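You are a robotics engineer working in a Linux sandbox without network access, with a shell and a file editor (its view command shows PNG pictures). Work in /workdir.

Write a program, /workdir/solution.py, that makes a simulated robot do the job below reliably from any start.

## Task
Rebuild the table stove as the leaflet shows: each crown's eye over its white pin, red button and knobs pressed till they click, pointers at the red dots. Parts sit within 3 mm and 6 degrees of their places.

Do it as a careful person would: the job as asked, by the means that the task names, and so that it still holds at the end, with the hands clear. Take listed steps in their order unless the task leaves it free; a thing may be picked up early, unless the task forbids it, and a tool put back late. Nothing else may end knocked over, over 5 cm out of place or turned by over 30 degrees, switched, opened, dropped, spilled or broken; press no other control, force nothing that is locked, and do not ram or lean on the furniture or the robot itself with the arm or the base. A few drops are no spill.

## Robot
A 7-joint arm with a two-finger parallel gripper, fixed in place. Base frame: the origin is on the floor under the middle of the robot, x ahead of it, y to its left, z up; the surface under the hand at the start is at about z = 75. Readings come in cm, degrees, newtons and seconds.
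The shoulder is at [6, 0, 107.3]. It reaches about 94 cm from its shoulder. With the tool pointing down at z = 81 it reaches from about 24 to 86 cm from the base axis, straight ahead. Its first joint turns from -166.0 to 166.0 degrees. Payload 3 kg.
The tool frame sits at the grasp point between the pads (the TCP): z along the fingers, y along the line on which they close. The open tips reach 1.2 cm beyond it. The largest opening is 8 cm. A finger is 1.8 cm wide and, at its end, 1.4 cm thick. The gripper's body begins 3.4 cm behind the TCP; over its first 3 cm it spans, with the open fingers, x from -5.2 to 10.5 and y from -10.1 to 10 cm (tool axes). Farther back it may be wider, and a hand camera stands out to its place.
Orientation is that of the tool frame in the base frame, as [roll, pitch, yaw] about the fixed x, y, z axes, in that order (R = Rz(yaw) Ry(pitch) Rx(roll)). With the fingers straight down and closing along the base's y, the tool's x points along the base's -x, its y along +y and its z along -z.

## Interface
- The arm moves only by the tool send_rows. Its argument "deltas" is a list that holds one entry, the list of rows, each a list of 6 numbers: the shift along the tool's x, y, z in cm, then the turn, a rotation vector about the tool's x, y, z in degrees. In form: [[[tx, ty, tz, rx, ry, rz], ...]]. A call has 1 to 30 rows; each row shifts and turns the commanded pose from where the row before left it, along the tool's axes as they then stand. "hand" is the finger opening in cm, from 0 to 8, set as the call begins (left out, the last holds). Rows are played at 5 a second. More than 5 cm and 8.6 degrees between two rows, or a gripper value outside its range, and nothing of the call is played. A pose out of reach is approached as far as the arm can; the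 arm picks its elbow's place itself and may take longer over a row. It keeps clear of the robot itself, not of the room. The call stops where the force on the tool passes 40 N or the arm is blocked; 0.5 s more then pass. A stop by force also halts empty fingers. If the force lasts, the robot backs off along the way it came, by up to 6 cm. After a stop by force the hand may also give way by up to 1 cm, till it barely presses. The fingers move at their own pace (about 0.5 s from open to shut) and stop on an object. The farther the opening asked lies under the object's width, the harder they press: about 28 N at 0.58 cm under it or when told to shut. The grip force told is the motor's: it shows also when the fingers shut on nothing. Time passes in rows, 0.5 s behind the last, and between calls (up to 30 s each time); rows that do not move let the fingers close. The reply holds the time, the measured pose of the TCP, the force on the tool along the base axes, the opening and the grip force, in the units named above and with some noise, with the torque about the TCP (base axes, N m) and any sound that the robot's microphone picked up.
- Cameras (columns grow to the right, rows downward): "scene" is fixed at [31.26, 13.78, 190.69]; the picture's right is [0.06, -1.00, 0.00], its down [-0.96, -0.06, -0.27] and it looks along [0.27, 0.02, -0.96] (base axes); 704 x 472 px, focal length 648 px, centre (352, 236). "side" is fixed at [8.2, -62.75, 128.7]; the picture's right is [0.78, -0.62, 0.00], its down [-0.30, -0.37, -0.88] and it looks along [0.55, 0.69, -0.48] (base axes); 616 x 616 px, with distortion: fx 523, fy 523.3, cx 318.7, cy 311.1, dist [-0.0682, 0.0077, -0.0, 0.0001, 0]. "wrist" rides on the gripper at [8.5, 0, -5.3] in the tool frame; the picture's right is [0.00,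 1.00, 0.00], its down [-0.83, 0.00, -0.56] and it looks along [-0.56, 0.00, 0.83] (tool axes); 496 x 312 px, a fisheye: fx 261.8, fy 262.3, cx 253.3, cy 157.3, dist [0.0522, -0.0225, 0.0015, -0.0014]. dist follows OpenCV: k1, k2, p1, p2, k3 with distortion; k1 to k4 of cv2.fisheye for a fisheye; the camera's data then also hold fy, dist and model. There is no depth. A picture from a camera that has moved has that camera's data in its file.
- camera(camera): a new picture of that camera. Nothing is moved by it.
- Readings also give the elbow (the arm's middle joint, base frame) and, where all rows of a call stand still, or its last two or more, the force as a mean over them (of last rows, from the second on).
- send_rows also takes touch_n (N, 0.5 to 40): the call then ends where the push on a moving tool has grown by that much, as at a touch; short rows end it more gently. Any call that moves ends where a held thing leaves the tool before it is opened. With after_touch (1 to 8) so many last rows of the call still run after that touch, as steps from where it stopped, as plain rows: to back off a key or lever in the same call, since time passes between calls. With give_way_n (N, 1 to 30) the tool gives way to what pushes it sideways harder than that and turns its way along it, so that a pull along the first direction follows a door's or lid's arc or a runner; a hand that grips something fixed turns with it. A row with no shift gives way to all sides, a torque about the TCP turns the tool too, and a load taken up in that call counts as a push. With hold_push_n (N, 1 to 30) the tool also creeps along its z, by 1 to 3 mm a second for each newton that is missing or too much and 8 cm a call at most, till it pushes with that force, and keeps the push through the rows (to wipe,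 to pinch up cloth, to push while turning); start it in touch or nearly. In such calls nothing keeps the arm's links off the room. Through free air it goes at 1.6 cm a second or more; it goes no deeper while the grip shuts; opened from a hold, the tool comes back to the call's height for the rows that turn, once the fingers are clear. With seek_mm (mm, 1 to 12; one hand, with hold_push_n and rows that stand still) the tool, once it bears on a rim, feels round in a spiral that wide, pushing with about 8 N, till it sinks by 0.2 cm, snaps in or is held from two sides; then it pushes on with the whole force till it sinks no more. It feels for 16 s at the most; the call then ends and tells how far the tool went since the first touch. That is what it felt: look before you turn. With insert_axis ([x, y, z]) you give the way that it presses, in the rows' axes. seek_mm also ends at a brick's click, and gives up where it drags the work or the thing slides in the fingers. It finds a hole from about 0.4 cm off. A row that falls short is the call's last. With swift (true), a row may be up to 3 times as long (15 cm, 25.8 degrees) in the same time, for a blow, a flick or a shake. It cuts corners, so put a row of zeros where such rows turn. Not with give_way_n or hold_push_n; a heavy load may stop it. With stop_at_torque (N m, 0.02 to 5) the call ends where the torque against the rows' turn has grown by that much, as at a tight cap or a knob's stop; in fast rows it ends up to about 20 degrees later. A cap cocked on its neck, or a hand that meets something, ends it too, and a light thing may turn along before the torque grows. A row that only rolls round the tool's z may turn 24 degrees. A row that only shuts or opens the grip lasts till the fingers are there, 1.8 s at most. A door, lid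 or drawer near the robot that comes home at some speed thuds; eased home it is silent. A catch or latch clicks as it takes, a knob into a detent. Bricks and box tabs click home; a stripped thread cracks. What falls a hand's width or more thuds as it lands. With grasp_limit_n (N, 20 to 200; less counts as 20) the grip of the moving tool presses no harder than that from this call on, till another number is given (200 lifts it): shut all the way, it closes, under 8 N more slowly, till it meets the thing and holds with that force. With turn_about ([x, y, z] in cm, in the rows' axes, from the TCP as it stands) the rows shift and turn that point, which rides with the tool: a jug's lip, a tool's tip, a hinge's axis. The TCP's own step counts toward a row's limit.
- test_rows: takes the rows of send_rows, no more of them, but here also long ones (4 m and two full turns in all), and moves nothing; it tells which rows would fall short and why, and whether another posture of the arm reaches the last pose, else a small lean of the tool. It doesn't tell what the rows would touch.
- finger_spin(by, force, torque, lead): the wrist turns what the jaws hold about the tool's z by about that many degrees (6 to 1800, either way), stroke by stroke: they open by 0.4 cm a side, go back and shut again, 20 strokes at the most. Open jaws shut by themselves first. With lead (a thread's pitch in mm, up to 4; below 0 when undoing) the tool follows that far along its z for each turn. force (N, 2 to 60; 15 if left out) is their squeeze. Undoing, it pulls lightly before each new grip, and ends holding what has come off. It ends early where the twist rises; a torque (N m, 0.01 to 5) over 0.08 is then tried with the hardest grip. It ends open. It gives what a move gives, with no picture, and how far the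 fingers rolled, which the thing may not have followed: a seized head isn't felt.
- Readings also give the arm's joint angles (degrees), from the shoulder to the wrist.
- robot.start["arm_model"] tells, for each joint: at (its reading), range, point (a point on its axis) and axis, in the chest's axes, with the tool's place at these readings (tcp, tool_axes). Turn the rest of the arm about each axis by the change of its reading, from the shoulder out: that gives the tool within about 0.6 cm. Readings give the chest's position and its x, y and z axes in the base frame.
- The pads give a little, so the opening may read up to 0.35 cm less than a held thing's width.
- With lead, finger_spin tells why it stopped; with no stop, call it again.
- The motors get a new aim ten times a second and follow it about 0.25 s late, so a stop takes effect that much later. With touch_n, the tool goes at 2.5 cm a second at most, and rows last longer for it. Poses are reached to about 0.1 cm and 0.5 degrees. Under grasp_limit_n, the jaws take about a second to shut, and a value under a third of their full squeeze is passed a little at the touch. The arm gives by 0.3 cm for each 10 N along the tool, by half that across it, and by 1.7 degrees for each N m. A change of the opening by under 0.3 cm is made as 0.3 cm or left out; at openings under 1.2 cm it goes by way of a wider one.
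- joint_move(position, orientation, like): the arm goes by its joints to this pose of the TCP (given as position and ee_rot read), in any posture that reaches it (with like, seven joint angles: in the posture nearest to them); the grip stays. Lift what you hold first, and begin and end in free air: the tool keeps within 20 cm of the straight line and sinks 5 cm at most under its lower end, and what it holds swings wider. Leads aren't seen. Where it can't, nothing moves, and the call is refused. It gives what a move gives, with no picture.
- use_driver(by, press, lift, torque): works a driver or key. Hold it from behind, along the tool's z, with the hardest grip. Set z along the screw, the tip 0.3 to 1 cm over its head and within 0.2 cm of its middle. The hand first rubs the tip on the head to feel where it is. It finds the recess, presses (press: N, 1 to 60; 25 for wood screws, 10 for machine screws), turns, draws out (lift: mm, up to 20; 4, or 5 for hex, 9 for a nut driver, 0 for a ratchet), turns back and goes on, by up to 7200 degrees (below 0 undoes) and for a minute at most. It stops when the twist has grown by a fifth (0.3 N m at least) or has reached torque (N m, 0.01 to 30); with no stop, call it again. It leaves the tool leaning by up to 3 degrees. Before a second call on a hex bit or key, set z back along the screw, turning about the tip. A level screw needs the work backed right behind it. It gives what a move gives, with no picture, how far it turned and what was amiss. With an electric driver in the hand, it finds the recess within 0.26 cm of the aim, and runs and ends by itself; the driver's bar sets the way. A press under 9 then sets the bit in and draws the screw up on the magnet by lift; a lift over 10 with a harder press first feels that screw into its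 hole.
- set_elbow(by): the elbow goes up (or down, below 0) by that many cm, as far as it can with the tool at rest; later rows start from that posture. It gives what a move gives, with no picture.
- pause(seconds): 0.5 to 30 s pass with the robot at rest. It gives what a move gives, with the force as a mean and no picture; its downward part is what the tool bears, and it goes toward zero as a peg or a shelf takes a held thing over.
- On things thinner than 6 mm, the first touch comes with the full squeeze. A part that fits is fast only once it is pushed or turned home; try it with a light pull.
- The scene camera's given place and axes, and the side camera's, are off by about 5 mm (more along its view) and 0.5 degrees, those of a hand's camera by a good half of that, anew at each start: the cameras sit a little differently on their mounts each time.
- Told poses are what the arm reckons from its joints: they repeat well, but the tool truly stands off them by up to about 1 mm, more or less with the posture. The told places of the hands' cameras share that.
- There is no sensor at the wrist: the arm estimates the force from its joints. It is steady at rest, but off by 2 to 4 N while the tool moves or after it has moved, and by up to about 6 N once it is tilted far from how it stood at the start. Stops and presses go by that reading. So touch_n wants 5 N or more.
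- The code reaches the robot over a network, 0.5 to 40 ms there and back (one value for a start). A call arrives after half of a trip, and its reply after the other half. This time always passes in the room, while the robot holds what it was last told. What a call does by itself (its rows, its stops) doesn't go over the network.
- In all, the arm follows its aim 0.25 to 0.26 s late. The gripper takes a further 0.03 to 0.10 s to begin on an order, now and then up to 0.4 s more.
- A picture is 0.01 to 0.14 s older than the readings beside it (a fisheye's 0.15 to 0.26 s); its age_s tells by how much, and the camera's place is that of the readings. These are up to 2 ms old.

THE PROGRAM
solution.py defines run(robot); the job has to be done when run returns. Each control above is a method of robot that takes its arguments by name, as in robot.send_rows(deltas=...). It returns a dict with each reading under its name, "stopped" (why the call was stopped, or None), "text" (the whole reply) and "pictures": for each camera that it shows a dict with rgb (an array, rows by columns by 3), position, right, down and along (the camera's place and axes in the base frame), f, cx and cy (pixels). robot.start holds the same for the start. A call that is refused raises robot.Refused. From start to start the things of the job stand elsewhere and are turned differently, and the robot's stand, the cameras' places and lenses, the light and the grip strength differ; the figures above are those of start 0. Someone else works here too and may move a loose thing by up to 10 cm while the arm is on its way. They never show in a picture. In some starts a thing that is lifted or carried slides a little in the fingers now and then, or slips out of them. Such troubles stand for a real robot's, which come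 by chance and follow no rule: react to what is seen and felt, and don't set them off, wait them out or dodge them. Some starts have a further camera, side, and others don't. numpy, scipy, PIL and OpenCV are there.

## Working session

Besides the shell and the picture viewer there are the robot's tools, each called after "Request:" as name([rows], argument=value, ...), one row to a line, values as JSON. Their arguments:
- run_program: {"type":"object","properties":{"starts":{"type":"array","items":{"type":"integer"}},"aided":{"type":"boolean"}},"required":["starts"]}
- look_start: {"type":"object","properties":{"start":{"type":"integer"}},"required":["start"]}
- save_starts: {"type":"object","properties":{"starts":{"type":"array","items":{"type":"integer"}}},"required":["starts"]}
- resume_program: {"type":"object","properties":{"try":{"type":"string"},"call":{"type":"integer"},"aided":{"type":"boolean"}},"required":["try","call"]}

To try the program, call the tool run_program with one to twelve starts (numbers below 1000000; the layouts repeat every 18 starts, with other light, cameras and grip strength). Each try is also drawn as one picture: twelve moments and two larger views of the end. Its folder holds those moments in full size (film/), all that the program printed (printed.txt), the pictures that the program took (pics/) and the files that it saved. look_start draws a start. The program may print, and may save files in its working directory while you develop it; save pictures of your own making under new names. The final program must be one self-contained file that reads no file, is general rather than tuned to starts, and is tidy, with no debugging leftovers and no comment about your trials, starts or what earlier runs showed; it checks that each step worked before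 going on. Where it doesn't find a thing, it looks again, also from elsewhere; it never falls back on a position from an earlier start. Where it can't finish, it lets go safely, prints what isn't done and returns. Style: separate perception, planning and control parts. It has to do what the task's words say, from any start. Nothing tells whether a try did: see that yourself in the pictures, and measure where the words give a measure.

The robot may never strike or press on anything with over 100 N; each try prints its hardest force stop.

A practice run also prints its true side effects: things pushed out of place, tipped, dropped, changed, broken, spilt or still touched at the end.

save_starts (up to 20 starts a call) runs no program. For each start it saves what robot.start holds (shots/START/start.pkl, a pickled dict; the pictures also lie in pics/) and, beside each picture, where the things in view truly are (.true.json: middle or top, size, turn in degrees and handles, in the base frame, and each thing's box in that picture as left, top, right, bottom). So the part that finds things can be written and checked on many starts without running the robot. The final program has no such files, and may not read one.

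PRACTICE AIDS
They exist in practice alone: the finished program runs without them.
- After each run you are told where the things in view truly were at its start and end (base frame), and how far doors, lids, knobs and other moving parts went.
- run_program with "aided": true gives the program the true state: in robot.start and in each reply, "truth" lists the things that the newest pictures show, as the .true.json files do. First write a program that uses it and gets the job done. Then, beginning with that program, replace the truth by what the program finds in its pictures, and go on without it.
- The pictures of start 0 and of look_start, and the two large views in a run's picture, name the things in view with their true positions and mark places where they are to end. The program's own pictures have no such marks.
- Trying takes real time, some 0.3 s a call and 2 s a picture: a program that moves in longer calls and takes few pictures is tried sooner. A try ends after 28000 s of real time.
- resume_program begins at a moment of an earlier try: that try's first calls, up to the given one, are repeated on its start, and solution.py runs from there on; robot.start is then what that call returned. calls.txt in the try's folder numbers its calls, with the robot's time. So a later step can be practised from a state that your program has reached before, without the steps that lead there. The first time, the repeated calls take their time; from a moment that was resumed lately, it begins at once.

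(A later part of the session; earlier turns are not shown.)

```bash
cd /workdir; cat src/d_perception.py
```

```text
# ============================================================================
# Perception: what is known of the workplace, and finding its things
# ============================================================================

BOUNDS = np.array([(-58, -43), (58, 32)])  # the corners of the table's usable top, in the board's frame
FAINT, CREDIBLE, CONVINCING = 0.23, 0.42, 0.56
ON_SEAT = leeway(0.3, 0.3, 0.15, 2, 2, 4)
CLOTH_CELL = 0.5


class Part:
    """A part of the stove: its seat in the stove's frame and where it was last seen."""

    def __init__(self, name, kind, seat):
        self.name, self.kind, self.seat = name, kind, seat
        self.pose, self.seated, self.clicked, self.on_cloth = None, False, False, False

    @property
    def middle(self):
        return carry(self.pose, self.kind.middle)

    def overlaps(self, kind, point):
        """Whether this part is where the middle of a part of that kind is seen."""
        return (self.pose is not None and self.kind.wide == kind.wide and (self.kind is kind or not self.seated)
                and np.linalg.norm((self.middle - point)[:2]) < min(kind.radius, 4) + 0.5)


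class Tangle:
    """A cloth caught on a pan support: where the two were found and where the support can be anchored."""

    def __init__(self, home, origin, anchor):
        self.home, self.origin, self.anchor = home, origin, anchor
        self.cloth, self.pulls, self.returns = home, 0, 0


class Workplace:
    def __init__(self):
        self.stove = self.board = self.leaflet = None
        self.parts = [Part(*step) for step in LEAFLET_STEPS]
        self.reserved = np.empty((0, 3))  # points on which nothing is to be set down

    def move_stove(self, T):
        for part in self.parts:
            if part.seated:
                part.pose = T @ inverse(self.stove) @ part.pose
        self.stove = T

    def note(self, part, T):
        """Put a part down as seen at T, where no other loose part can be."""
        for other in self.parts:
            if not other.seated and other.overlaps(part.kind, carry(T, part.kind.middle)):
                other.pose = None
        part.pose = T

    def ground(self, points):
        """Height of the surface under each point: the table, the board or the stove's top."""
        on_board, on_stove = (carry(inverse(T), points) for T in (self.board, self.stove))
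        level = TABLE_LEVEL + BOARD_HEIGHT * (np.abs(on_board[..., :2]) < BOARD_HALF).all(-1)
        top = points[..., 2] - on_stove[..., 2] / self.stove[2, 2]
        return np.where((np.abs(on_stove[..., :2]) < STOVE_HALF).all(-1), top, level)

    def on_stove(self, point):
        return self.ground(point) > TABLE_LEVEL + 2 * BOARD_HEIGHT

    def pile_height(self, point, radius):
        """How high the fittings and the seated parts stand over the ground around a point."""
        points = np.vstack([carry(T, cloud_of(model, 0.35)) for model, T in self.fixed_bodies()[1:]])
        near = np.linalg.norm(points[:, :2] - point[:2], axis=1) < radius
        return (points[near, 2] - self.ground(point)).max(initial=0.0)

    def admits(self, kind, T):
        """From 0 to 1: whether a part can be at this pose without sticking in something."""
        points = carry(T, kind.cloud[::3])
        depth = -min(model.distance(carry(inverse(B), points), 0.1).min()
                     for model, B in [(TABLE_MIDDLE, self.board), (BOARD, self.board), *self.fixed_bodies()])
        return np.interp(depth, (0.35, 1.2), (1.0, 0.3))

    def flat_on_ground(self, T):
        """The pose nearest to T that stands flat on the surface under it."""
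        slope = self.stove if self.on_stove(T[:3, 3]) else np.eye(4)
        return pose((*T[:2, 3], self.ground(T[:3, 3])), slope[:3, :3]) @ turn("z", yaw_of(inverse(slope) @ T))

    def onto_ground(self, view, pixel, height):
        """Where the line of sight through a pixel first comes to `height` over the ground."""
        levels = np.arange(TABLE_LEVEL + 9, TABLE_LEVEL - 0.2, -0.1) + height
        ray = view.at_level(pixel, levels[:, None])
        return ray[np.argmax(levels <= self.ground(ray) + height)]

    def part_bodies(self, *without):
        """The (model, pose) of each part whose place is known."""
        return [(p.kind.model, p.pose) for p in self.parts if p not in without and p.pose is not None]

    def seated_bodies(self, without=None):
        return [(p.kind.model, p.pose) for p in self.parts if p is not without and p.seated]

    def seated_solids(self):
        """The solids of the seated parts, in the stove's frame."""
        return [solid.moved(p.seat) for p in self.parts if p.seated for solid in p.kind.model.solids]

    def fixed_bodies(self, without=None):
        return [(STOVE_BODY, self.stove), (FITTINGS, self.stove), *self.seated_bodies(without)]

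    def bodies(self, *without):
        return [(STOVE_BODY, self.stove), (FITTINGS, self.stove), *self.part_bodies(*without)]

    def neighbours(self, part):
        """The loose parts close to a part, the nearest first."""
        apart = {p: gap(p.pose, part.pose)[0] - p.kind.radius - part.kind.radius
                 for p in self.parts if p is not part and p.pose is not None and not p.seated}
        return sorted((p for p in apart if apart[p] < 9), key=apart.get)

    def in_the_way(self, part):
        """The parts that have to come off the stove before this one goes on, the topmost first."""
        later = self.parts[self.parts.index(part) + 1:]
        return [p for p in later[::-1] if (np.allclose(p.seat[:2, 3], part.seat[:2, 3]) if p.seated else
                                           p.pose is not None and self.on_stove(p.middle))]

    def lid_of(self, part):
        kind = {LARGE_CROWN: LARGE_LID, SMALL_CROWN: SMALL_LID}.get(part.kind)
        return next((p for p in self.parts if p.kind is kind), None)

    def spots(self, spacing):
        """A grid of points over the table."""
        xs, ys = (low + (high - low) * spread(high - low, spacing) for low, high in BOUNDS.T)
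        return carry(self.board, [(x, y, 0) for x in xs for y in ys])

    def on_table(self, point, margin=0.0):
        place = carry(inverse(self.board), point)[:2]
        return bool((place > BOUNDS[0] - margin).all() and (place < BOUNDS[1] + margin).all())

    def take_stock(self, view):
        """Find the loose parts in a picture of the whole table; the clearest sighting of a thing names it."""
        loose = [p for p in self.parts if not p.seated]
        kinds = list(dict.fromkeys(p.kind for p in loose))
        for part in loose:
            part.pose = None
        seen = [(found, kind) for kind in kinds for found in sightings(kind, view, self)]
        for found, kind in sorted(seen, key=lambda entry: -entry[0].score):
            free = [p for p in loose if p.kind is kind and p.pose is None]
            point = carry(found.pose, kind.middle)
            if free and found.score > FAINT and not any(p.overlaps(kind, point) for p in self.parts):
                free[0].pose = found.pose
        for a, b in itertools.combinations(loose, 2):
            if a.kind is b.kind and a.pose is not None and b.pose is not None:
                if (a.middle - b.middle) @ (self.stove @ (a.seat - b.seat))[:3, 3] < 0:
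                    a.pose, b.pose = b.pose, a.pose

    def candidates(self, part, view):
        """Points in a picture that are worth a close look when a part is missing, the best first."""
        kind, others = part.kind, [p for p in self.parts if p.seated or p.kind is not part.kind]
        rated = [(f.score, carry(f.pose, kind.middle)) for f in sightings(kind, view, self, 8) if f.score > FAINT]
        known = [(FITTINGS, self.stove), *((p.kind.model, p.pose) for p in others if p.pose is not None)]
        rated += [(CONVINCING, point) for point in patches(kind, view, self, known)]
        points = [point for _, point in sorted(rated, key=lambda entry: -entry[0])
                  if not any(p.overlaps(kind, point) and p.kind is kind for p in others)]
        mates = [p for p in self.parts if p.kind is kind and p is not part]
        return sorted(distinct(points, 2.0), key=lambda point: any(p.overlaps(kind, point) for p in mates))


def distinct(points, apart):
    kept = []
    for point in points:
        if all(np.linalg.norm(point - other) > apart for other in kept):
            kept.append(point)
    return kept


# ---- the stove, the board and the leaflet ---------------------------------------

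def find_stove(view, seated=()):
    """Search a whole picture for the stove with the solids of its seated parts."""
    middle = view.at_level(view.centre, TABLE_LEVEL + BOARD_HEIGHT + STOVE_HEIGHT)
    guesses = [pose(middle) @ turn("z", yaw) for yaw in range(0, 360, 6)]
    span = 0.4 * np.linalg.norm(middle - view.eye)
    sketch, fittings = (Model([*model.solids, *seated]) for model in (STOVE_SKETCH, FITTINGS))
    rough = best_fits(sketch, guesses, [view], span, leeway(3, 3, 2, 2, 2, 10), 4, reaches=COARSE)[0]
    return fit(fittings, rough.pose, [view], leeway(1, 1, 1, 2, 2, 3))


def find_board(view, stove):
    """The board near the stove; its y axis points away from the robot."""
    view = view.behind([(STOVE_BODY, stove)])
    guesses = [shift(*stove[:2, 3], TABLE_LEVEL + BOARD_HEIGHT) @ turn("z", yaw) for yaw in range(0, 180, 3)]
    found = best_fits(BOARD, guesses, [view], 28, leeway(3, 3, 0.01, 0.002, 0.002, 10), 4, reaches=COARSE)[0]
    facing_away = found.pose[:2, 1] @ found.pose[:2, 3] > 0
    return found if facing_away else found._replace(pose=found.pose @ turn("z", 180))


def leaflet_stand(board):
    """The place right behind the board."""
    return board @ shift(0, BOARD_HALF[1] + 1.5, -BOARD_HEIGHT)


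def find_leaflet(view, board):
    guesses = [leaflet_stand(board) @ turn("z", yaw) for yaw in range(-30, 31, 5)]
    return best_fits(LEAFLET, guesses, [view], 12, leeway(3, 3, 0.01, 0.2, 0.002, 10), 3, reaches=COARSE)[0]


def find_table_edge(views, guess):
    """The table's edge near a guess, as a frame on the edge with its y axis towards the table's middle."""
    guesses = [guess @ turn("z", yaw) for yaw in range(-10, 11, 2)]
    found = best_fits(TABLE_EDGE, guesses, views, 7, leeway(0.01, 3, 0.01, 0.002, 0.002, 5), 2, reaches=COARSE)[0]
    x, _, z = carry(inverse(found.pose), guess[:3, 3])
    return fit(TABLE_EDGE, found.pose @ shift(x, 0, z), views, leeway(0.01, 1, 0.01, 0.002, 0.002, 3))


def calibrate(views, stove):
    """Fit the stove and the wrist camera's true place on its mount to views from all round."""
    correction = np.eye(4)
    slack = np.r_[leeway(2, 2, 2, 3, 3, 3), leeway(0.2, 0.2, 0.2, 0.3, 0.3, 0.3)]
    for reach in (7, 6, 5, 4, 3, 2.5, 2, 2, 1.5):
        normal, pull = np.diag(slack ** -2.0), np.r_[np.zeros(6), -untwist(correction) / slack[6:] ** 2]
        for view in views:
            view.place(view.told @ correction)
            outline = Outline(FITTINGS, stove, view).search(stove, reach)
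            misses = outline.misses(stove)
            slopes = np.c_[outline.slopes(stove, np.eye(4)), -outline.slopes(stove, inverse(stove) @ view.frame)]
            weighted = slopes.T * outline.weights(misses, reach)
            normal, pull = normal + weighted @ slopes, pull + weighted @ misses
        step = np.linalg.solve(normal, pull)
        stove, correction = stove @ twist(step[:6]), correction @ twist(step[6:])
    for view in views:
        view.place(view.told @ correction)
    return stove, correction


# ---- colour -----------------------------------------------------------------------

def hue_share(hue, points, views):
    hits = [hit for view in views for hit in hue(*view.pick(view.rgb, points[view.sees(points)]).T)]
    return np.mean(hits) if hits else 0.0


def colouring(kind, T, views):
    """From 0 to 1: how well a part at this pose shows its colour."""
    return min(1.0, 2 * hue_share(kind.hue, carry(T, kind.cloud[::1 + len(kind.cloud) // 250]), views))


def isolation(kind, T, view):
    """From 0 to 1: a bright part stands out from its surroundings, unlike a patch of cloth."""
    if kind.hue is is_neutral:
        return 1.0
    halo = carry(T, kind.middle) + tube(kind.radius + 1.2, kind.radius + 2.5, 0, 0.1).skin(1.2)
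    return (1 - hue_share(kind.hue, halo, [view])) ** 3


def silhouette(bodies, view):
    """The pixels that the bodies cover."""
    mask = np.zeros(view.rgb.shape[:2], np.uint8)
    for model, T in bodies:
        pixels = view.project(carry(T, cloud_of(model, 0.35)))
        columns, rows = np.round(pixels[view.contains(pixels, 0)]).astype(int).T
        mask[rows, columns] = 1
    return cv2.dilate(mask, view.brush(0.8)) > 0


def in_the_open(point, view, workplace):
    return workplace.on_table(point) and view.behind([(LEAFLET, workplace.leaflet)]).sees(point[None])[0]


def patches(kind, view, workplace, known):
    """Points where a picture shows a patch of a small part's colour and size that no known body explains."""
    if kind.wide:
        return []
    mask = kind.hue(*view.rgb.transpose(2, 0, 1)) & ~silhouette(known, view)
    if kind.hue is is_neutral:
        grey = view.rgb.mean(2).astype(np.uint8)
        mask &= grey < 0.72 * cv2.medianBlur(grey, min(len(view.brush(12)), 255))
    mask = cv2.morphologyEx(mask.astype(np.uint8), cv2.MORPH_OPEN, view.brush(0.9))
    _, _, stats, centres = cv2.connectedComponentsWithStats(mask)
    points = []
    for area, centre in zip(stats[1:, cv2.CC_STAT_AREA], centres[1:]):
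        point = workplace.onto_ground(view, centre, kind.middle[2])
        if (0.25 < area * view.pixel_size(point) ** 2 / (np.pi * kind.radius ** 2) < 2.5
                and in_the_open(point, view, workplace) and isolation(kind, pose(point), view) > 0.4):
            points.append(point)
    return points


def find_cloth(view, workplace, point, within):
    """The points covered by the cloth nearest to a point: a large patch, vivid but not of the wood's hue."""
    xs, ys = (np.arange(low, high + 4 * (k == 1), CLOTH_CELL) for k, (low, high) in enumerate(BOUNDS.T))
    grid = carry(workplace.board, np.stack(np.broadcast_arrays(xs, ys[:, None], 0.5), axis=-1))
    view = view.behind([(LEAFLET, workplace.leaflet), *workplace.bodies()])
    colours = sample(cv2.GaussianBlur(view.rgb / 255, (0, 0), 1.2), view.project(grid))
    hue, saturation, value = cv2.split(cv2.cvtColor(colours, cv2.COLOR_RGB2HSV))
    vivid = (saturation > 0.25) & (value > 0.15) & view.sees(grid.reshape(-1, 3)).reshape(hue.shape)
    if not vivid.any():
        return None
    off_wood = np.abs(wrap(hue - np.median(hue[vivid])))
    share = cv2.GaussianBlur(np.float32(vivid & (off_wood > 7) & (off_wood < 70)), (0, 0), 1 / CLOTH_CELL)
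    count, labels = cv2.connectedComponents(np.uint8(share > 0.35))
    found = [grid[labels == k] for k in range(1, count) if (labels == k).sum() * CLOTH_CELL ** 2 > 35]
    nearest = min(found, key=lambda cloth: distance_to(cloth, point), default=None)
    return nearest if found and distance_to(nearest, point) < within else None


def find_snag(support, cloth):
    """The point of a support's ring at which a cloth comes nearest to its middle."""
    offsets = (cloth - support) * [1, 1, 0]
    nearest = offsets[np.argsort(np.linalg.norm(offsets, axis=1))[:40]]
    return support + SUPPORT.radius * unit(nearest.mean(0))


def distance_to(points, point):
    """The level distance from a point to the nearest of some others."""
    return np.linalg.norm((points - point)[:, :2], axis=1).min()


# ---- the parts ----------------------------------------------------------------------

def leaned(degrees, count):
    """Rotations that lean a thing by the given angle in `count` directions."""
    return [turn("z", a) @ turn("x", degrees) @ turn("z", -a) for a in np.arange(count) * 360 / count]


def levelled(T):
    """A round part's pose, turned about its own axis so that its y axis is level."""
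    return T @ turn("z", math.degrees(math.atan2(T[2, 1], T[2, 0])))


def standing_guesses(kind, point, ground):
    """Upright poses at a point; wide parts may hang over an edge."""
    around = point + kind.radius * 0.8 * np.array([T[:3, 0] for T in QUARTERS])
    level = np.median(np.r_[ground(around), ground(point)])
    leans = [np.eye(4), *leaned(6, 6), *leaned(12, 8)] if kind.wide else [np.eye(4)]
    return [shift(*point[:2], level + kind.middle[2]) @ lean @ pose(-kind.middle) for lean in leans]


def tumbled_guesses(kind, point, ground):
    """Poses at a point that lean, lie or stand on their head; wide parts only lean."""
    guesses = []
    for degrees in range(0, 41, 8) if kind.wide else range(0, 181, 18):
        for lean in leaned(degrees, max(1, round(kind.radius ** 0.5 * 15 * math.sin(math.radians(degrees))))):
            T = lean @ pose(-kind.middle)
            guesses.append(shift(*point[:2], ground(point) - carry(T, kind.cloud)[:, 2].min()) @ T)
    return guesses


def marks_seen(kind, T, views):
    """From 0 to 1: how surely the marks that show a part's turn are where T puts them."""
    return rate(kind.marks, T, [view.behind([(kind.core, T)]) for view in views], 0.5) if kind.marks else 1.0


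def fit_turn(kind, T, views, slack, about, least=0.35):
    """Fit a part near T, trying every turn about its own axis; `about` stays where it is in space."""
    fits = [fit(kind.model, T, views, slack, about, least=least)]
    if not kind.marks:
        return fits[0]
    base, masked = fits[0].pose, [view.behind([(kind.core, fits[0].pose)]) for view in views]
    turns = [turn("z", yaw) for yaw in np.arange(0, kind.period, math.degrees(0.3 / kind.radius))]
    turns.sort(key=lambda R: -sum(match(kind.marks, base @ R, view, 0.25)[0].score for view in masked))
    fits += [fit(kind.model, base @ R, views, slack, inverse(R) @ about, least=least) for R in turns[:3]]
    return max(fits, key=lambda f: f.score + marks_seen(kind, f.pose, views) + 0.12 * (f is fits[0]))


def refit(kind, T, views, slack, about):
    """Fit a known part again; its turn is only doubted where its marks should show and don't."""
    found = fit(kind.model, T, views, slack, about, least=0.2)
    masked = [view.behind([(kind.core, found.pose)]) for view in views]
    if marks_seen(kind, found.pose, views) < FAINT and share_in_sight(kind.marks, found.pose, masked) > 0.6:
        turned = fit_turn(kind, T, views, slack, about, 0.2)
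        if marks_seen(kind, turned.pose, views) > CREDIBLE:
            return turned
    return found


def identify(kind, guesses, views, credit, span, slack, keep=3, stride=1):
    """Fit a part near the guesses: first its round core, then its turn; `credit` weighs each pose."""
    if kind is KNOB:
        guesses = [T @ turn("z", yaw) for T in guesses for yaw in range(0, 180, 15 if len(guesses) < 9 else 30)]
    about = pose(kind.middle)
    fits = best_fits(kind.model if kind is KNOB else kind.core, guesses, views, span, slack, stride, keep, about=about)
    if kind.marks:
        fits.sort(key=lambda f: -f.score * credit(f.pose))
        fits = [fit_turn(kind, f.pose, views, slack, about) for f in fits[:1 + keep // 4]]
    return by_score(f._replace(score=f.score * credit(f.pose)) for f in fits)[0]


def likely_points(kind, view, workplace, count):
    """Where a picture is most like a kind of part, by its outline and its colour."""
    tile, peaks = 0.2 * view.focal[0], []
    for centre in itertools.product(*(size * spread(size, 0.9 * tile) for size in view.rgb.shape[1::-1])):
        spot = workplace.onto_ground(view, centre, 0.0)
        span = 0.55 * tile * view.pixel_size(spot)
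        if workplace.on_table(spot, span):
            peaks += match(kind.core, pose(spot), view, span, peaks=8)
    rated = []
    for T, score in by_score(peaks):
        point = workplace.onto_ground(view, view.project(carry(T, kind.middle)), kind.middle[2])
        if len(rated) < 40 and in_the_open(point, view, workplace):
            rated.append((score * (0.1 + colouring(kind, T, [view])) * isolation(kind, T, view), point))
    rated += [(0.6, point) for point in patches(kind, view, workplace, [(FITTINGS, workplace.stove)])]
    return distinct([point for _, point in sorted(rated, key=lambda entry: -entry[0])], 1 + kind.radius / 2)[:count]


def sightings(kind, view, workplace, count=7):
    """Fits of a kind of part at its likeliest places in one picture, the best first."""
    slack = leeway(1, 1, 0.2, 3, 3, 8) if kind.wide else leeway(1, 1, 0.02, 0.5, 0.5, 8)
    masked = [view.behind(workplace.fixed_bodies())]

    def credit(T):
        return colouring(kind, T, masked) * isolation(kind, T, view) * (0.7 if workplace.on_stove(T[:3, 3]) else 1)

    return by_score(identify(kind, standing_guesses(kind, point, workplace.ground), masked, credit, 0.8, slack)
                    for point in likely_points(kind, view, workplace, count))


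def find_near(part, point, views, workplace):
    """Fit a loose part to close views of a point: flat on the ground if they allow it, else as it lies."""
    kind, slack = part.kind, leeway(1, 1, 0.5, 4, 4, 8)
    seat, pile = workplace.stove @ part.seat, workplace.pile_height(point, kind.radius)

    def credit(T):
        return colouring(kind, T, views) * workplace.admits(kind, T)

    def also_on_top(guesses):
        return guesses + [shift(z=pile) @ T for T in guesses if pile > 0.5]

    guesses = also_on_top(standing_guesses(kind, point, workplace.ground))
    fits = [identify(kind, guesses + ([] if part.pose is None else [part.pose]), views, credit, 2.0, slack)]
    if np.linalg.norm((seat[:3, 3] - point)[:2]) < 5:
        on_seat = fit_turn(kind, seat, views, ON_SEAT, pose(kind.middle))
        fits.append(on_seat._replace(score=on_seat.score * credit(on_seat.pose)))
    found = by_score(fits)[0]
    flat = fit(kind.model, workplace.flat_on_ground(found.pose), views, leeway(0.5, 0.5, 0.05, 0.2, 0.2, 4))
    lies_flat = flat.score * credit(flat.pose) > 0.92 * found.score
    if lies_flat:
        found = found._replace(pose=flat.pose)
    if found.score < CONVINCING or kind is BUTTON or not (lies_flat or kind.wide):
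        guesses = also_on_top(tumbled_guesses(kind, point, workplace.ground))
        tumbled = identify(kind, guesses, views, credit, 3.5, slack, 8, 2)
        if tumbled.score > max(found.score + 0.05, CREDIBLE):
            found = tumbled
    return found if kind.marks else found._replace(pose=levelled(found.pose))


def find_in_hand(kind, tool, hold, view):
    """Fit a held part; `hold` is the tool's expected pose in the part's frame."""
    spin = 0.5 if kind is KNOB else 1.5  # a knob's bar lies flat against the pads
    slack = leeway(0.4, 0.1, 0.3, 4, 7, 4) if kind.wide else leeway(0.2, 0.03, 0.12, 0.7, 4, spin)

    def slid(slides, reaches):
        return [fit(kind.model, tool @ slide @ inverse(hold), [view], slack, hold, reaches, 0.2) for slide in slides]

    slides = [np.eye(4), shift(z=0.4), shift(0.4), shift(-0.4), turn("y", 10), turn("y", -10)]
    fits = slid(slides, FINE) + slid(slides, SWEEPING)
    if kind.wide:
        fits += slid((turn(axis, angle) for axis in "xz" for angle in (-10, -5, 5, 10)), SWEEPING)
    if by_score(fits)[0].score < CONVINCING:
        fits += slid((shift(x, 0, z) @ turn("y", angle) for x in (-0.6, 0, 0.6) for z in (0, 0.6)
                      for angle in (-24, -12, 0, 12, 24)), SWEEPING if kind.wide else FINE)
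    best = max(fits, key=lambda f: f.score + 0.04 * (f is fits[0]))
    return best if kind.wide else refit(kind, best.pose, [view], slack, inverse(best.pose) @ tool)
```

```bash
cd /workdir; cat src/e_planning.py
```

```text
# ============================================================================
# Planning: postures, clearances, viewpoints, grasps and paths
# ============================================================================

DOWN = pose(rotation=np.diag([-1.0, 1.0, -1.0]))
UPPER_ARM, FOREARM, FOREARM_KINK = 32.66, 39.28, 12.1
WRIST_BACK, WRIST_ASIDE, WRIST_RADIUS = 20.7, 8.8, 6.5
ROLL_LIMITS = (-209, 119)
TRAVEL_MARGIN, SAG = 1.5, 15
ROW_SHIFT, ROW_TURN = 4.0, 8.0
CARRY_SHIFT, DESCENT_SHIFT = 2.5, 1.2  # shorter rows with a part in the hand, and on the way down
HANGING_CLOTH = np.array([(0, 0, 20.0)])  # the hem of a pinched cloth, in the tool's frame


def penalty(value, limit, easy):
    """Nothing on the easy side, rising to 1 at the limit, and endless beyond it."""
    share = (value - easy) / (limit - easy)
    return math.inf if share > 1 else max(share, 0.0) ** 2


def lean_and_heading(tool):
    """Split the tool's orientation into a lean from the vertical and the heading of its camera."""
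    axis = np.cross(-UP, tool[:3, 2])
    lean = unit(axis) * math.radians(angle_between(-UP, tool[:3, 2]))
    return lean, yaw_of(twist(np.r_[0, 0, 0, -lean]) @ tool @ DOWN)


class Posture:
    """The arm with its elbow up and the tool at a given pose."""

    def __init__(self, shoulder, tool):
        axis = tool[:3, 2]
        flange = tool[:3, 3] - WRIST_BACK * axis
        outward = unit((flange - shoulder) * [1, 1, 0])
        aside = outward
        for _ in range(4):
            self.wrist = flange - WRIST_ASIDE * aside
            line = self.wrist - shoulder
            self.reach = np.linalg.norm(line)
            cosine = (self.reach ** 2 + FOREARM ** 2 - UPPER_ARM ** 2) / (2 * self.reach * FOREARM)
            pitch = math.asin(line[2] / self.reach) - math.acos(min(cosine, 1.0)) - math.radians(FOREARM_KINK)
            forearm = unit(line * [1, 1, 0]) * math.cos(pitch) + UP * math.sin(pitch)
            aside = unit(forearm - axis * (forearm @ axis))
        self.bend = angle_between(forearm, axis)
        self.swivel = angle_between(aside, outward - axis * (outward @ axis))
        roll = math.degrees(math.atan2(aside @ tool[:3, 1], -aside @ tool[:3, 0]))
        self.roll = wrap(roll - np.mean(ROLL_LIMITS)) + np.mean(ROLL_LIMITS)
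        self.bearing = math.degrees(math.atan2(outward[1], outward[0]))
        self.cost = (penalty(self.reach, 70.7, 68.0) + penalty(self.reach, 28, 36)
                     + penalty(self.bend, 14, 30) + penalty(self.swivel, 60, 25)
                     + penalty(self.roll, ROLL_LIMITS[0] + 10, ROLL_LIMITS[0] + 35)
                     + penalty(self.roll, ROLL_LIMITS[1] - 10, ROLL_LIMITS[1] - 35))


class Room:
    """What the hand has to keep clear of."""

    FENCE = Model([Box((-90, -25, -5), (-61, 60, 90)), Box((61, -25, -5), (90, 60, 90)),
                   Box((-90, 36, -5), (90, 60, 90))])

    def __init__(self, workplace, shoulder, *without):
        self.shoulder, self.board, self.stove = shoulder, workplace.board, workplace.stove
        self.bulky = [(TABLE, np.eye(4)), (STOVE_BODY, self.stove), (BOARD, self.board),
                      (self.FENCE, self.board), (LEAFLET, workplace.leaflet)]
        things = [carry(T, cloud_of(model, 0.7 if model is STOVE_BODY else 0.35))
                  for model, T in workplace.bodies(*without)]
        self.things = np.vstack(things)
        self.top = self.things[:, 2].max()
        self.clouds = [*things, carry(workplace.leaflet, cloud_of(LEAFLET, 1.0))]
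        self.extents = [(cloud.min(0), cloud.max(0)) for cloud in self.clouds]

    @staticmethod
    def cells(points):
        return tuple(np.clip(np.round(points[:, :2]).astype(int) + 120, 0, 240).T)

    def relief(self):
        """For each square centimetre, the height of the tallest thing near it."""
        heights = np.full((241, 241), TABLE_LEVEL + 3.5, np.float32)
        np.maximum.at(heights, self.cells(self.things), self.things[:, 2])
        return cv2.dilate(heights, np.ones((7, 7)))

    def rise_needed(self, points):
        """How far the points have to go up to pass over what is under them."""
        return (self.relief[self.cells(points)] + TRAVEL_MARGIN - points[:, 2]).max()

    def clearances(self, model, T):
        """Distances, up to 1.5 cm, between a model at pose T and each thing near it."""
        points = carry(T, cloud_of(model, 3.0))
        found = [body.distance(carry(inverse(B), points), 1.5).min() for body, B in self.bulky]
        low, high, back = points.min(0) - 1.5, points.max(0) + 1.5, inverse(T)
        for cloud, (least, most) in zip(self.clouds, self.extents):
            if (least < high).all() and (most > low).all():
                near = cloud[((cloud > low) & (cloud < high)).all(1)]
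                found.append(model.distance(carry(back, near), 1.5).min(initial=1.5))
        return found

    def arm_clearances(self, tool):
        wrist = Posture(self.shoulder, tool).wrist[None]
        return [*self.clearances(PALM, tool),
                *(body.distance(carry(inverse(B), wrist), 9)[0] - WRIST_RADIUS for body, B in self.bulky)]

    def is_free(self, tool, opening, margin):
        return min(self.arm_clearances(tool) + self.clearances(fingers(round(opening, 1)), tool)) > margin

    def cost(self, tool, opening, least=0.1):
        """Grows as the hand gets near things; the fingers may come as near as `least`."""
        cost = sum(penalty(c, 0.25, 1.2) for c in self.arm_clearances(tool))
        if cost < math.inf:
            cost += sum(penalty(c, least, 0.7) for c in self.clearances(fingers(round(opening, 1)), tool)) / 2
        return cost


def backed_off(tool, distance):
    """The tool drawn back as steeply as it can without moving across its fingers."""
    across = tool[:3, 1]
    return pose(unit(UP - across * across[2]) * distance) @ tool


def viewpoints(room, mount, point, distance, tilts, heading):
    """Tool poses from which the wrist camera looks at a point from different sides, one for each tilt."""
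    stove_back = inverse(room.stove)
    around = carry(stove_back, point + 2.0 * np.array([q[:3, 0] for q in QUARTERS]))
    aim = inverse(pose(carry(mount, (0, -1.0, distance))))
    chosen = []
    for wanted in tilts:
        options = []
        for azimuth, tilt in itertools.product(range(0, 360, 15), {wanted, wanted + 12, wanted + 24, wanted - 12}):
            tool = pose(point) @ turn("z", azimuth) @ turn("y", -tilt) @ DOWN @ aim
            apart = min([abs(wrap(azimuth - other)) for other, _ in chosen], default=180)
            cost = (Posture(room.shoulder, tool).cost + abs(tilt - wanted) / 20
                    + 3 * penalty(apart, 0, 90) + abs(wrap(azimuth - heading)) / 400)
            if cost < math.inf:
                cost += 4 * STOVE_BODY.hides(around, carry(stove_back @ tool, mount[:3, 3])).mean()
                options.append((cost, azimuth, tool))
        for _, azimuth, tool in sorted(options, key=lambda option: option[0]):
            if room.is_free(tool, 8.0, 1.4):
                chosen.append((azimuth, tool))
                heading = azimuth
                break
    return [tool for _, tool in chosen]


class Grasp(NamedTuple):
    """The tool's pose in a part's frame, as the fingers close and once the part hangs in them."""
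    take: np.ndarray
    hold: np.ndarray
    width: float
    opening: float
    cost: float


class Plan(NamedTuple):
    """A grasp, and the one of a part's twin poses that it is meant for."""
    grasp: Grasp
    source: np.ndarray


def pinch(frame, tip, tilt, width, gap_each_side, cost=0.0):
    """Pads that close along the frame's y on its z axis, the middle of their tips at height `tip`."""
    tool = frame @ shift(z=tip) @ turn("y", tilt) @ DOWN @ shift(z=-1.2)
    return Grasp(tool, tool, width, width + 2 * gap_each_side, cost + (tilt / 30) ** 2)


def ring_grasps():
    """Pinches on the sloping wall; once lifted, the wall lies flat against the pads."""
    for flip, (lean, tip, cost) in itertools.product((0, 180), ((15, 0.8, 0.0), (7, 0.72, 0.3), (0, 0.7, 0.6))):
        take = shift(0, -5.55, tip) @ turn("x", lean) @ turn("z", flip) @ DOWN @ shift(z=-1.2)
        hold = shift(0, -5.89, 1.86) @ turn("x", 29) @ turn("z", flip) @ DOWN
        yield Grasp(take, hold, 0.15, 2.2, cost)


def support_grasps():
    """Pinches on the corner of a post and its arm, best with the camera over the support."""
    for flip, tilt in itertools.product((0, 180), range(-36, 37, 6)):
        corner = QUARTERS[0] @ shift(6.55 + 0.015 * tilt * (1 if flip else -1)) @ turn("z", flip)
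        yield pinch(corner, 2.75 + abs(tilt) / 80, tilt, 0.68, 0.7, 1.0 if flip else 0.0)


def crown_grasps(kind):
    """Pinches across the crown, clear of its eye and best with the eye in the camera's sight."""
    eye = Model(kind.model.solids[1:]).skin(0.3)
    for angle, tilt in itertools.product(range(0, 360, 5), range(-36, 37, 4)):
        grasp = pinch(turn("z", angle), 1.15, tilt, 2 * kind.radius, 0.4, 0.3 * (0 < angle < 180))
        clearance = fingers(grasp.width).distance(carry(inverse(grasp.take), eye), 1.0).min()
        if clearance > 0.15:
            yield grasp._replace(cost=grasp.cost + penalty(clearance, 0.15, 0.7))


def lid_grasps(kind):
    return (pinch(np.eye(4), 0.78, tilt, 2 * kind.radius, 0.5) for tilt in range(-28, 29, 4))


def knob_grasps():
    """Pinches on the bar: across it or, failing that, along it."""
    for angle, tilt in itertools.product(range(0, 360, 90), range(-30, 31, 6)):
        across = angle % 180 == 90
        yield pinch(turn("z", angle), 1.55, tilt, 1.2 if across else 3.4, 0.6, 0.0 if across else 2.0)


def button_grasps():
    """Pinches across the button; the slanted ones also take it when it lies on its side."""
    return (pinch(np.eye(4), 0.5 + abs(tilt) / 120, tilt, 1.8, 0.6) for tilt in range(-48, 49, 6))


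def rim_grasps(kind):
    """Pinches across a small part from any side, for one that has tumbled; the nearer its top the better."""
    core = kind.core.skin(0.35)
    heights = core[np.hypot(*core[:, :2].T) > kind.radius - 0.03, 2]
    waist = shift(z=(heights.min() + heights.max()) / 2)
    angles = range(0, 360, 10) if kind.marks else [0]
    for angle, tilt in itertools.product(angles, range(-180, 180, 6)):
        for aside, depth in ((0, 0.6), (0, 0.3), (0.45, 0.35), (-0.45, 0.35), (0.65, 0.2), (-0.65, 0.2)):
            tool = waist @ turn("z", angle) @ turn("y", tilt) @ DOWN @ shift(aside, 0, depth - 1.2)
            yield Grasp(tool, tool, 2 * kind.radius, 2 * kind.radius + 1.0, 4 + abs(tilt) / 6 + 2 * abs(aside) - depth)


def with_sidesteps(grasps):
    """The grasps, and the same with the pads moved sideways to get past something close by."""
    return [g._replace(take=g.take @ shift(x), hold=g.hold @ shift(x), cost=g.cost + 3 * abs(x))
            for g in grasps for x in (0, -0.35, 0.35)]


GRASPS = {RING: list(ring_grasps()), SUPPORT: list(support_grasps()),
          KNOB: with_sidesteps(knob_grasps()), BUTTON: with_sidesteps(button_grasps()),
          **{kind: list(crown_grasps(kind)) for kind in (LARGE_CROWN, SMALL_CROWN)},
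          **{kind: with_sidesteps(lid_grasps(kind)) for kind in (LARGE_LID, SMALL_LID)}}


def twins(kind, T):
    """The poses in which a part looks as it does at T."""
    return [T @ turn("z", angle) for angle in range(0, 360, kind.period or 10)]


def nearest_twin(kind, T, other):
    return min(twins(kind, T), key=lambda twin: gap(twin, other)[1])


def release_opening(grasp):
    return max(grasp.width + 0.9, 1.3)


def easiest(room, poses, grip, opening, bound=math.inf, least=0.1):
    """The cost of the easiest of a part's poses for a hand at `grip`, and that pose."""
    options = sorted(((Posture(room.shoulder, T @ grip).cost, T) for T in poses), key=lambda option: option[0])
    best = None
    for cost, T in options:
        if cost >= bound:
            break
        cost += room.cost(T @ grip, opening, least)
        if cost < bound:
            above = backed_off(T @ grip, 4.0)
            cost += room.cost(above, opening) + Posture(room.shoulder, above).cost
        if cost < bound:
            bound, best = cost, T
    return (math.inf, None) if best is None else (bound, best)


def plan_release(room, kind, targets, grasp, bound=math.inf):
    """The easiest of the target poses to let a part go in, and its cost."""
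    least = -0.45 if kind is RING else 0.05
    return easiest(room, targets, grasp.hold, release_opening(grasp), bound, least)


def can_hold(room, kind, poses, grasps):
    """Whether one of the grasps brings a part to one of the poses."""
    return any(plan_release(room, kind, poses, grasp)[1] is not None for grasp in grasps)


def plan_grasp(room, part, targets=None, shunned=(), least=0.1):
    """The easiest way to take a part and, if `targets` lists poses for its pose, to bring it to one of them."""
    kind, bound, best = part.kind, math.inf, None
    tumbled = targets is None and not kind.wide and lean_of(part.pose) > 25
    sources = np.array(twins(kind, part.pose))
    for grasp in sorted([*GRASPS[kind], *(rim_grasps(kind) if tumbled else ())], key=lambda g: g.cost):
        if grasp.cost >= bound:
            break
        tools = sources @ grasp.take
        handy = (tools[:, 2, 2] < -0.5) & (np.abs(tools[:, 2, 1]) < (0.2 if tumbled else 0.7))
        poses = [T for T, tool in zip(sources[handy], tools[handy])
                 if not any(distance < 2 and angle < 12 for distance, angle in (gap(tool, s) for s in shunned))]
        cost, source = easiest(room, poses, grasp.take, grasp.opening, bound - grasp.cost, least)
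        if source is not None and targets is not None:
            cost += plan_release(room, kind, targets(source), grasp, bound - grasp.cost - cost)[0]
        if cost < math.inf:
            bound, best = grasp.cost + cost, Plan(grasp, source)
    return best


def free_spots(workplace, room, part):
    """Level, empty places in easy reach where a part can be set down, the nearest first."""
    rim = (part.kind.radius + 2) * np.array([T[:3, 0] for T in QUARTERS])
    taken, spots = np.vstack([room.things[::7], workplace.reserved]), []
    for spot in workplace.spots(3.0):
        levels, on_board = workplace.ground(spot + rim), carry(inverse(workplace.board), spot)
        if (np.ptp(levels) < 0.1 and 40 < np.linalg.norm((spot - room.shoulder)[:2]) < 68
                and -30 < on_board[1] < 10 and abs(on_board[0]) < 45):
            space = distance_to(taken, spot) - part.kind.radius
            if space > 3:
                crowding = 4 * max(0.0, 10 - space)
                spots.append((crowding + np.linalg.norm(spot - part.middle), shift(*spot[:2], levels[0])))
    return [spot for _, spot in sorted(spots, key=lambda entry: entry[0])]


def plan_set_down(room, kind, grasp, spots):
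    """The pose over one of the spots in which a held part is let go, as low and upright as can be."""
    ways = itertools.product(range(0, 121, 10), (0.0, 0.5, 2.0))
    for lean, drop in sorted(ways, key=lambda way: way[0] + 15 * way[1]):
        leans = [twist(np.r_[0, 0, 0, grasp.hold[:3, 1] * math.radians(angle)]) for angle in (lean, -lean)]
        tipped = min(leans, key=lambda T: (T @ grasp.hold)[2, 2]) @ pose(-kind.middle)
        raised = shift(z=drop - carry(tipped, kind.cloud)[:, 2].min()) @ tipped
        for spot in spots:
            _, resting = plan_release(room, kind, [spot @ turn("z", yaw) @ raised for yaw in range(0, 360, 15)], grasp)
            if resting is not None:
                return resting
    return None


def place_at_edge(room, home):
    """A place about on the table's front edge, on the side of a cloth's home and in easy reach."""
    side = np.sign(carry(inverse(room.board), home)[0])
    places = (room.board @ shift(side * x, BOUNDS[0, 1], -BOARD_HEIGHT) for x in range(36, 48))
    return min(places, key=lambda T: abs(distance_to(T[None, :3, 3], room.shoulder) - 55))


def hooked_on(edge):
    """The pose of a support that rests on an edge with two posts hanging down in front of it."""
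    return edge @ shift(0, 3.8, -0.92) @ turn("x", 11)


def swing_to_trail(anchor, support, snag):
    """The turn about the vertical, in degrees, after which a support's cloth trails away from the edge."""
    x, y, _ = (snag - support) @ anchor[:3, :3]
    return math.degrees(math.atan2(x, y))


def grasps_under(cloth, support):
    """The tool's poses for those grasps of a support that a cloth is in the way of."""
    tools = (T @ grasp.take for T in twins(SUPPORT, support) for grasp in GRASPS[SUPPORT][::2])
    return [tool for tool in tools if distance_to(cloth, tool[:3, 3]) < 1.5]


def lane_between(workplace, start, end):
    """The points of the table that a cloth sweeps on its way."""
    line = np.linspace(start, end, 30)
    return np.array([spot for spot in workplace.spots(2.0) if distance_to(line, spot) < 13])


def reaching_out(room, point, heading=None):
    """The tool at a point, leaning in or out no more than it should; by default its camera is on the far side."""
    bearing = math.degrees(math.atan2(point[1] - room.shoulder[1], point[0] - room.shoulder[0]))
    swivel = turn("z", 180 if heading is None else heading - bearing)
    tools = {lean: pose(point) @ turn("z", bearing) @ turn("y", -lean) @ swivel @ DOWN for lean in range(-15, 61, 3)}
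    costs = {lean: Posture(room.shoulder, tool).cost + abs(lean) / 15 for lean, tool in tools.items()}
    return next((tools[lean] for lean in sorted(costs, key=costs.get)
                 if costs[lean] + room.cost(tools[lean], 0.0, -1) < math.inf), None)


def pull_direction(room, support, snag):
    """The level direction of a pull on a snag that neither swings a hooked support nor slides it along the edge."""
    return unit((snag - support + 30 * room.board[:3, 1]) * [1, 1, 0])


def plan_pinch(room, support, snag, cloth):
    """The tool's pose that pinches a cloth well inside its hem, about 9 cm behind its snag."""
    way = pull_direction(room, support, snag)
    around = np.array([(np.linalg.norm(cloth - point, axis=1) < 2.5).mean() for point in cloth])
    costs = (np.linalg.norm(cloth - snag - 9 * way, axis=1) + 15 * (1 - around / around.max())
             + 5 * np.maximum(5.5 - (cloth - snag) @ way, 0))
    x, y, _ = cloth[np.argmin(costs)]
    return reaching_out(room, (x, y, TABLE_LEVEL + 2.0), yaw_of(room.board) + 90)


def plan_pull(room, support, snag, pinch):
    """The waypoints in reach of a slightly rising pull that starts with enough slack to wind the cloth."""
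    way, first = pull_direction(room, support, snag), max(distance_to(snag[None], pinch) - 4, 5)
    points = ((*(snag + way * (first + far))[:2], TABLE_LEVEL + 2.9 + 0.13 * far) for far in np.arange(0, 24, 2.6))
    return list(itertools.takewhile(lambda tool: tool is not None, (reaching_out(room, point) for point in points)))


def plan_cloth_release(room, start, home):
    """The tool's pose that lays a cloth down nearest to its home; it lands a little beyond the leaning fingers."""
    points = ((x, y, TABLE_LEVEL + 4.5) for x, y, _ in np.linspace(home - 2 * unit(home - start), start, 40))
    return next((tool for tool in (reaching_out(room, point) for point in points) if tool is not None), None)


def rake_stroke(workplace, cloth, home):
    """The poses of a support that pushes a cloth home, two posts ahead and dipped to the ground."""
    way = (home - cloth.mean(0)) * [1, 1, 0]
    along = (cloth - home) @ unit(way)
    facing = turn("z", math.degrees(math.atan2(way[1], way[0]))) @ turn("y", 7)
    poses = []
    for front in np.arange(np.percentile(along, 2) - 3, 0, 0.7):
        T = pose(home + unit(way) * (front - 5.3)) @ facing
        points = carry(T, SUPPORT.cloud)
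        ground = np.max([workplace.ground(points + unit(way) * ahead) for ahead in (-1, 0, 1)], axis=0)
        poses.append(shift(z=0.25 + (ground - points[:, 2]).max()) @ T)
        if np.maximum(along, front + 3.5).mean() > 0:
            break
    return poses


def plan_stroke(room, stroke, grasp):
    """The tool's poses along as much of a held support's stroke as is in reach."""
    for count in range(len(stroke), 4, -1):
        _, end = plan_release(room, SUPPORT, twins(SUPPORT, stroke[count - 1]), grasp)
        if end is not None:
            return [T @ inverse(stroke[count - 1]) @ end @ grasp.hold for T in stroke[:count]]
    return None


def straight(start, goal, step=ROW_SHIFT, step_turn=ROW_TURN):
    """Poses along a straight line, one for each row."""
    distance, angle = gap(start, goal)
    count = max(1, math.ceil(distance / step - 0.05), math.ceil(angle / step_turn - 0.05))
    return [blend(start, goal, (k + 1) / count) for k in range(count)]


def sweep(shoulder, start, roll, goal, step=ROW_SHIFT):
    """Poses from start to goal that turn the hand the way round that its last joint allows."""
    (lean0, heading0), (lean1, heading1) = lean_and_heading(start), lean_and_heading(goal)
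    first, last = Posture(shoulder, start), Posture(shoulder, goal)
    wanted = wrap(last.bearing - first.bearing) - (last.roll - roll)
    swing = wanted + wrap(heading1 - heading0 - wanted)
    angle = abs(swing) + math.degrees(np.linalg.norm(lean1 - lean0))
    count = max(1, math.ceil(gap(start, goal)[0] / step), math.ceil(angle / ROW_TURN))
    return [twist(np.r_[start[:3, 3] + s * (goal[:3, 3] - start[:3, 3]), lean0 + s * (lean1 - lean0)])
            @ turn("z", heading0 + s * swing) @ DOWN for s in np.arange(1, count + 1) / count]


def through(poses, step):
    """Poses along straight lines from each of the given ones to the next."""
    return [T for A, B in zip(poses, poses[1:]) for T in straight(A, B, step)]


def load_of(kind, grasp):
    """The points of a held part in the tool's frame, as it hangs and as it may sag between the pads."""
    points = carry(inverse(grasp.hold), cloud_of(kind.model, 1.0))
    return np.vstack([carry(turn("y", angle), points) for angle in (-SAG, 0, SAG)])


def route(room, start, roll, goal, opening, load=None):
    """Legs that rise, cross over what is in the way and come down to the goal; None if there is no way.

    `load` holds the points of a held part in the tool's frame.  The empty hand crosses above
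    everything; a part is carried slowly and no higher than it needs to be.
    """
    hand = [cloud_of(PALM, 3.0), cloud_of(fingers(round(opening, 1)), 3.0)]
    points = np.vstack(hand if load is None else [*hand, load])
    step = ROW_SHIFT if load is None else CARRY_SHIFT
    direct, hub = [start, *sweep(room.shoulder, start, roll, goal, 0.9 * step)], carry(room.board, (0, -10, 0))
    bulge = np.sqrt(np.abs(np.sin(np.linspace(0, np.pi, len(direct)))))
    for extra, detour in itertools.product((0, 8), (0, 0.25, 0.5, 0.9)):
        path = [shift(*(detour * share * (hub - T[:3, 3])[:2])) @ T for T, share in zip(direct, bulge)]
        levels = np.array([T[2, 3] + room.rise_needed(carry(T, points)) for T in path])
        if load is None:
            levels = np.maximum(levels, [room.top + TRAVEL_MARGIN - (points @ T[2, :3]).min() for T in path])
        levels = np.minimum(np.maximum.accumulate(levels), np.maximum.accumulate(levels[::-1])[::-1])
        levels = maximum_filter1d(levels, 3) + extra
        path = [shift(z=max(0.0, level - T[2, 3])) @ T for T, level in zip(path, levels)]
        reaches = np.array([Posture(room.shoulder, T).reach for T in path])
        in_reach = (reaches > min(27, reaches[0] - 1, reaches[-1] - 1)) & (reaches < 71.2)
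        if in_reach[1:-1].all() and all(room.is_free(T, opening, 0.8) for T in path[1:-1]):
            legs = [straight(start, path[0], step), through(path, step), straight(path[-1], goal, DESCENT_SHIFT)]
            return [leg for leg, begin in zip(legs, (start, path[0], path[-1])) if max(gap(begin, leg[-1])) > 0.3]
    return None


def drawn_in(bearing, roll=0.0):
    """A pose high and near to the robot, clear of everything on the table."""
    return turn("z", bearing) @ shift(44, 0, 112) @ turn("z", -roll) @ DOWN
```

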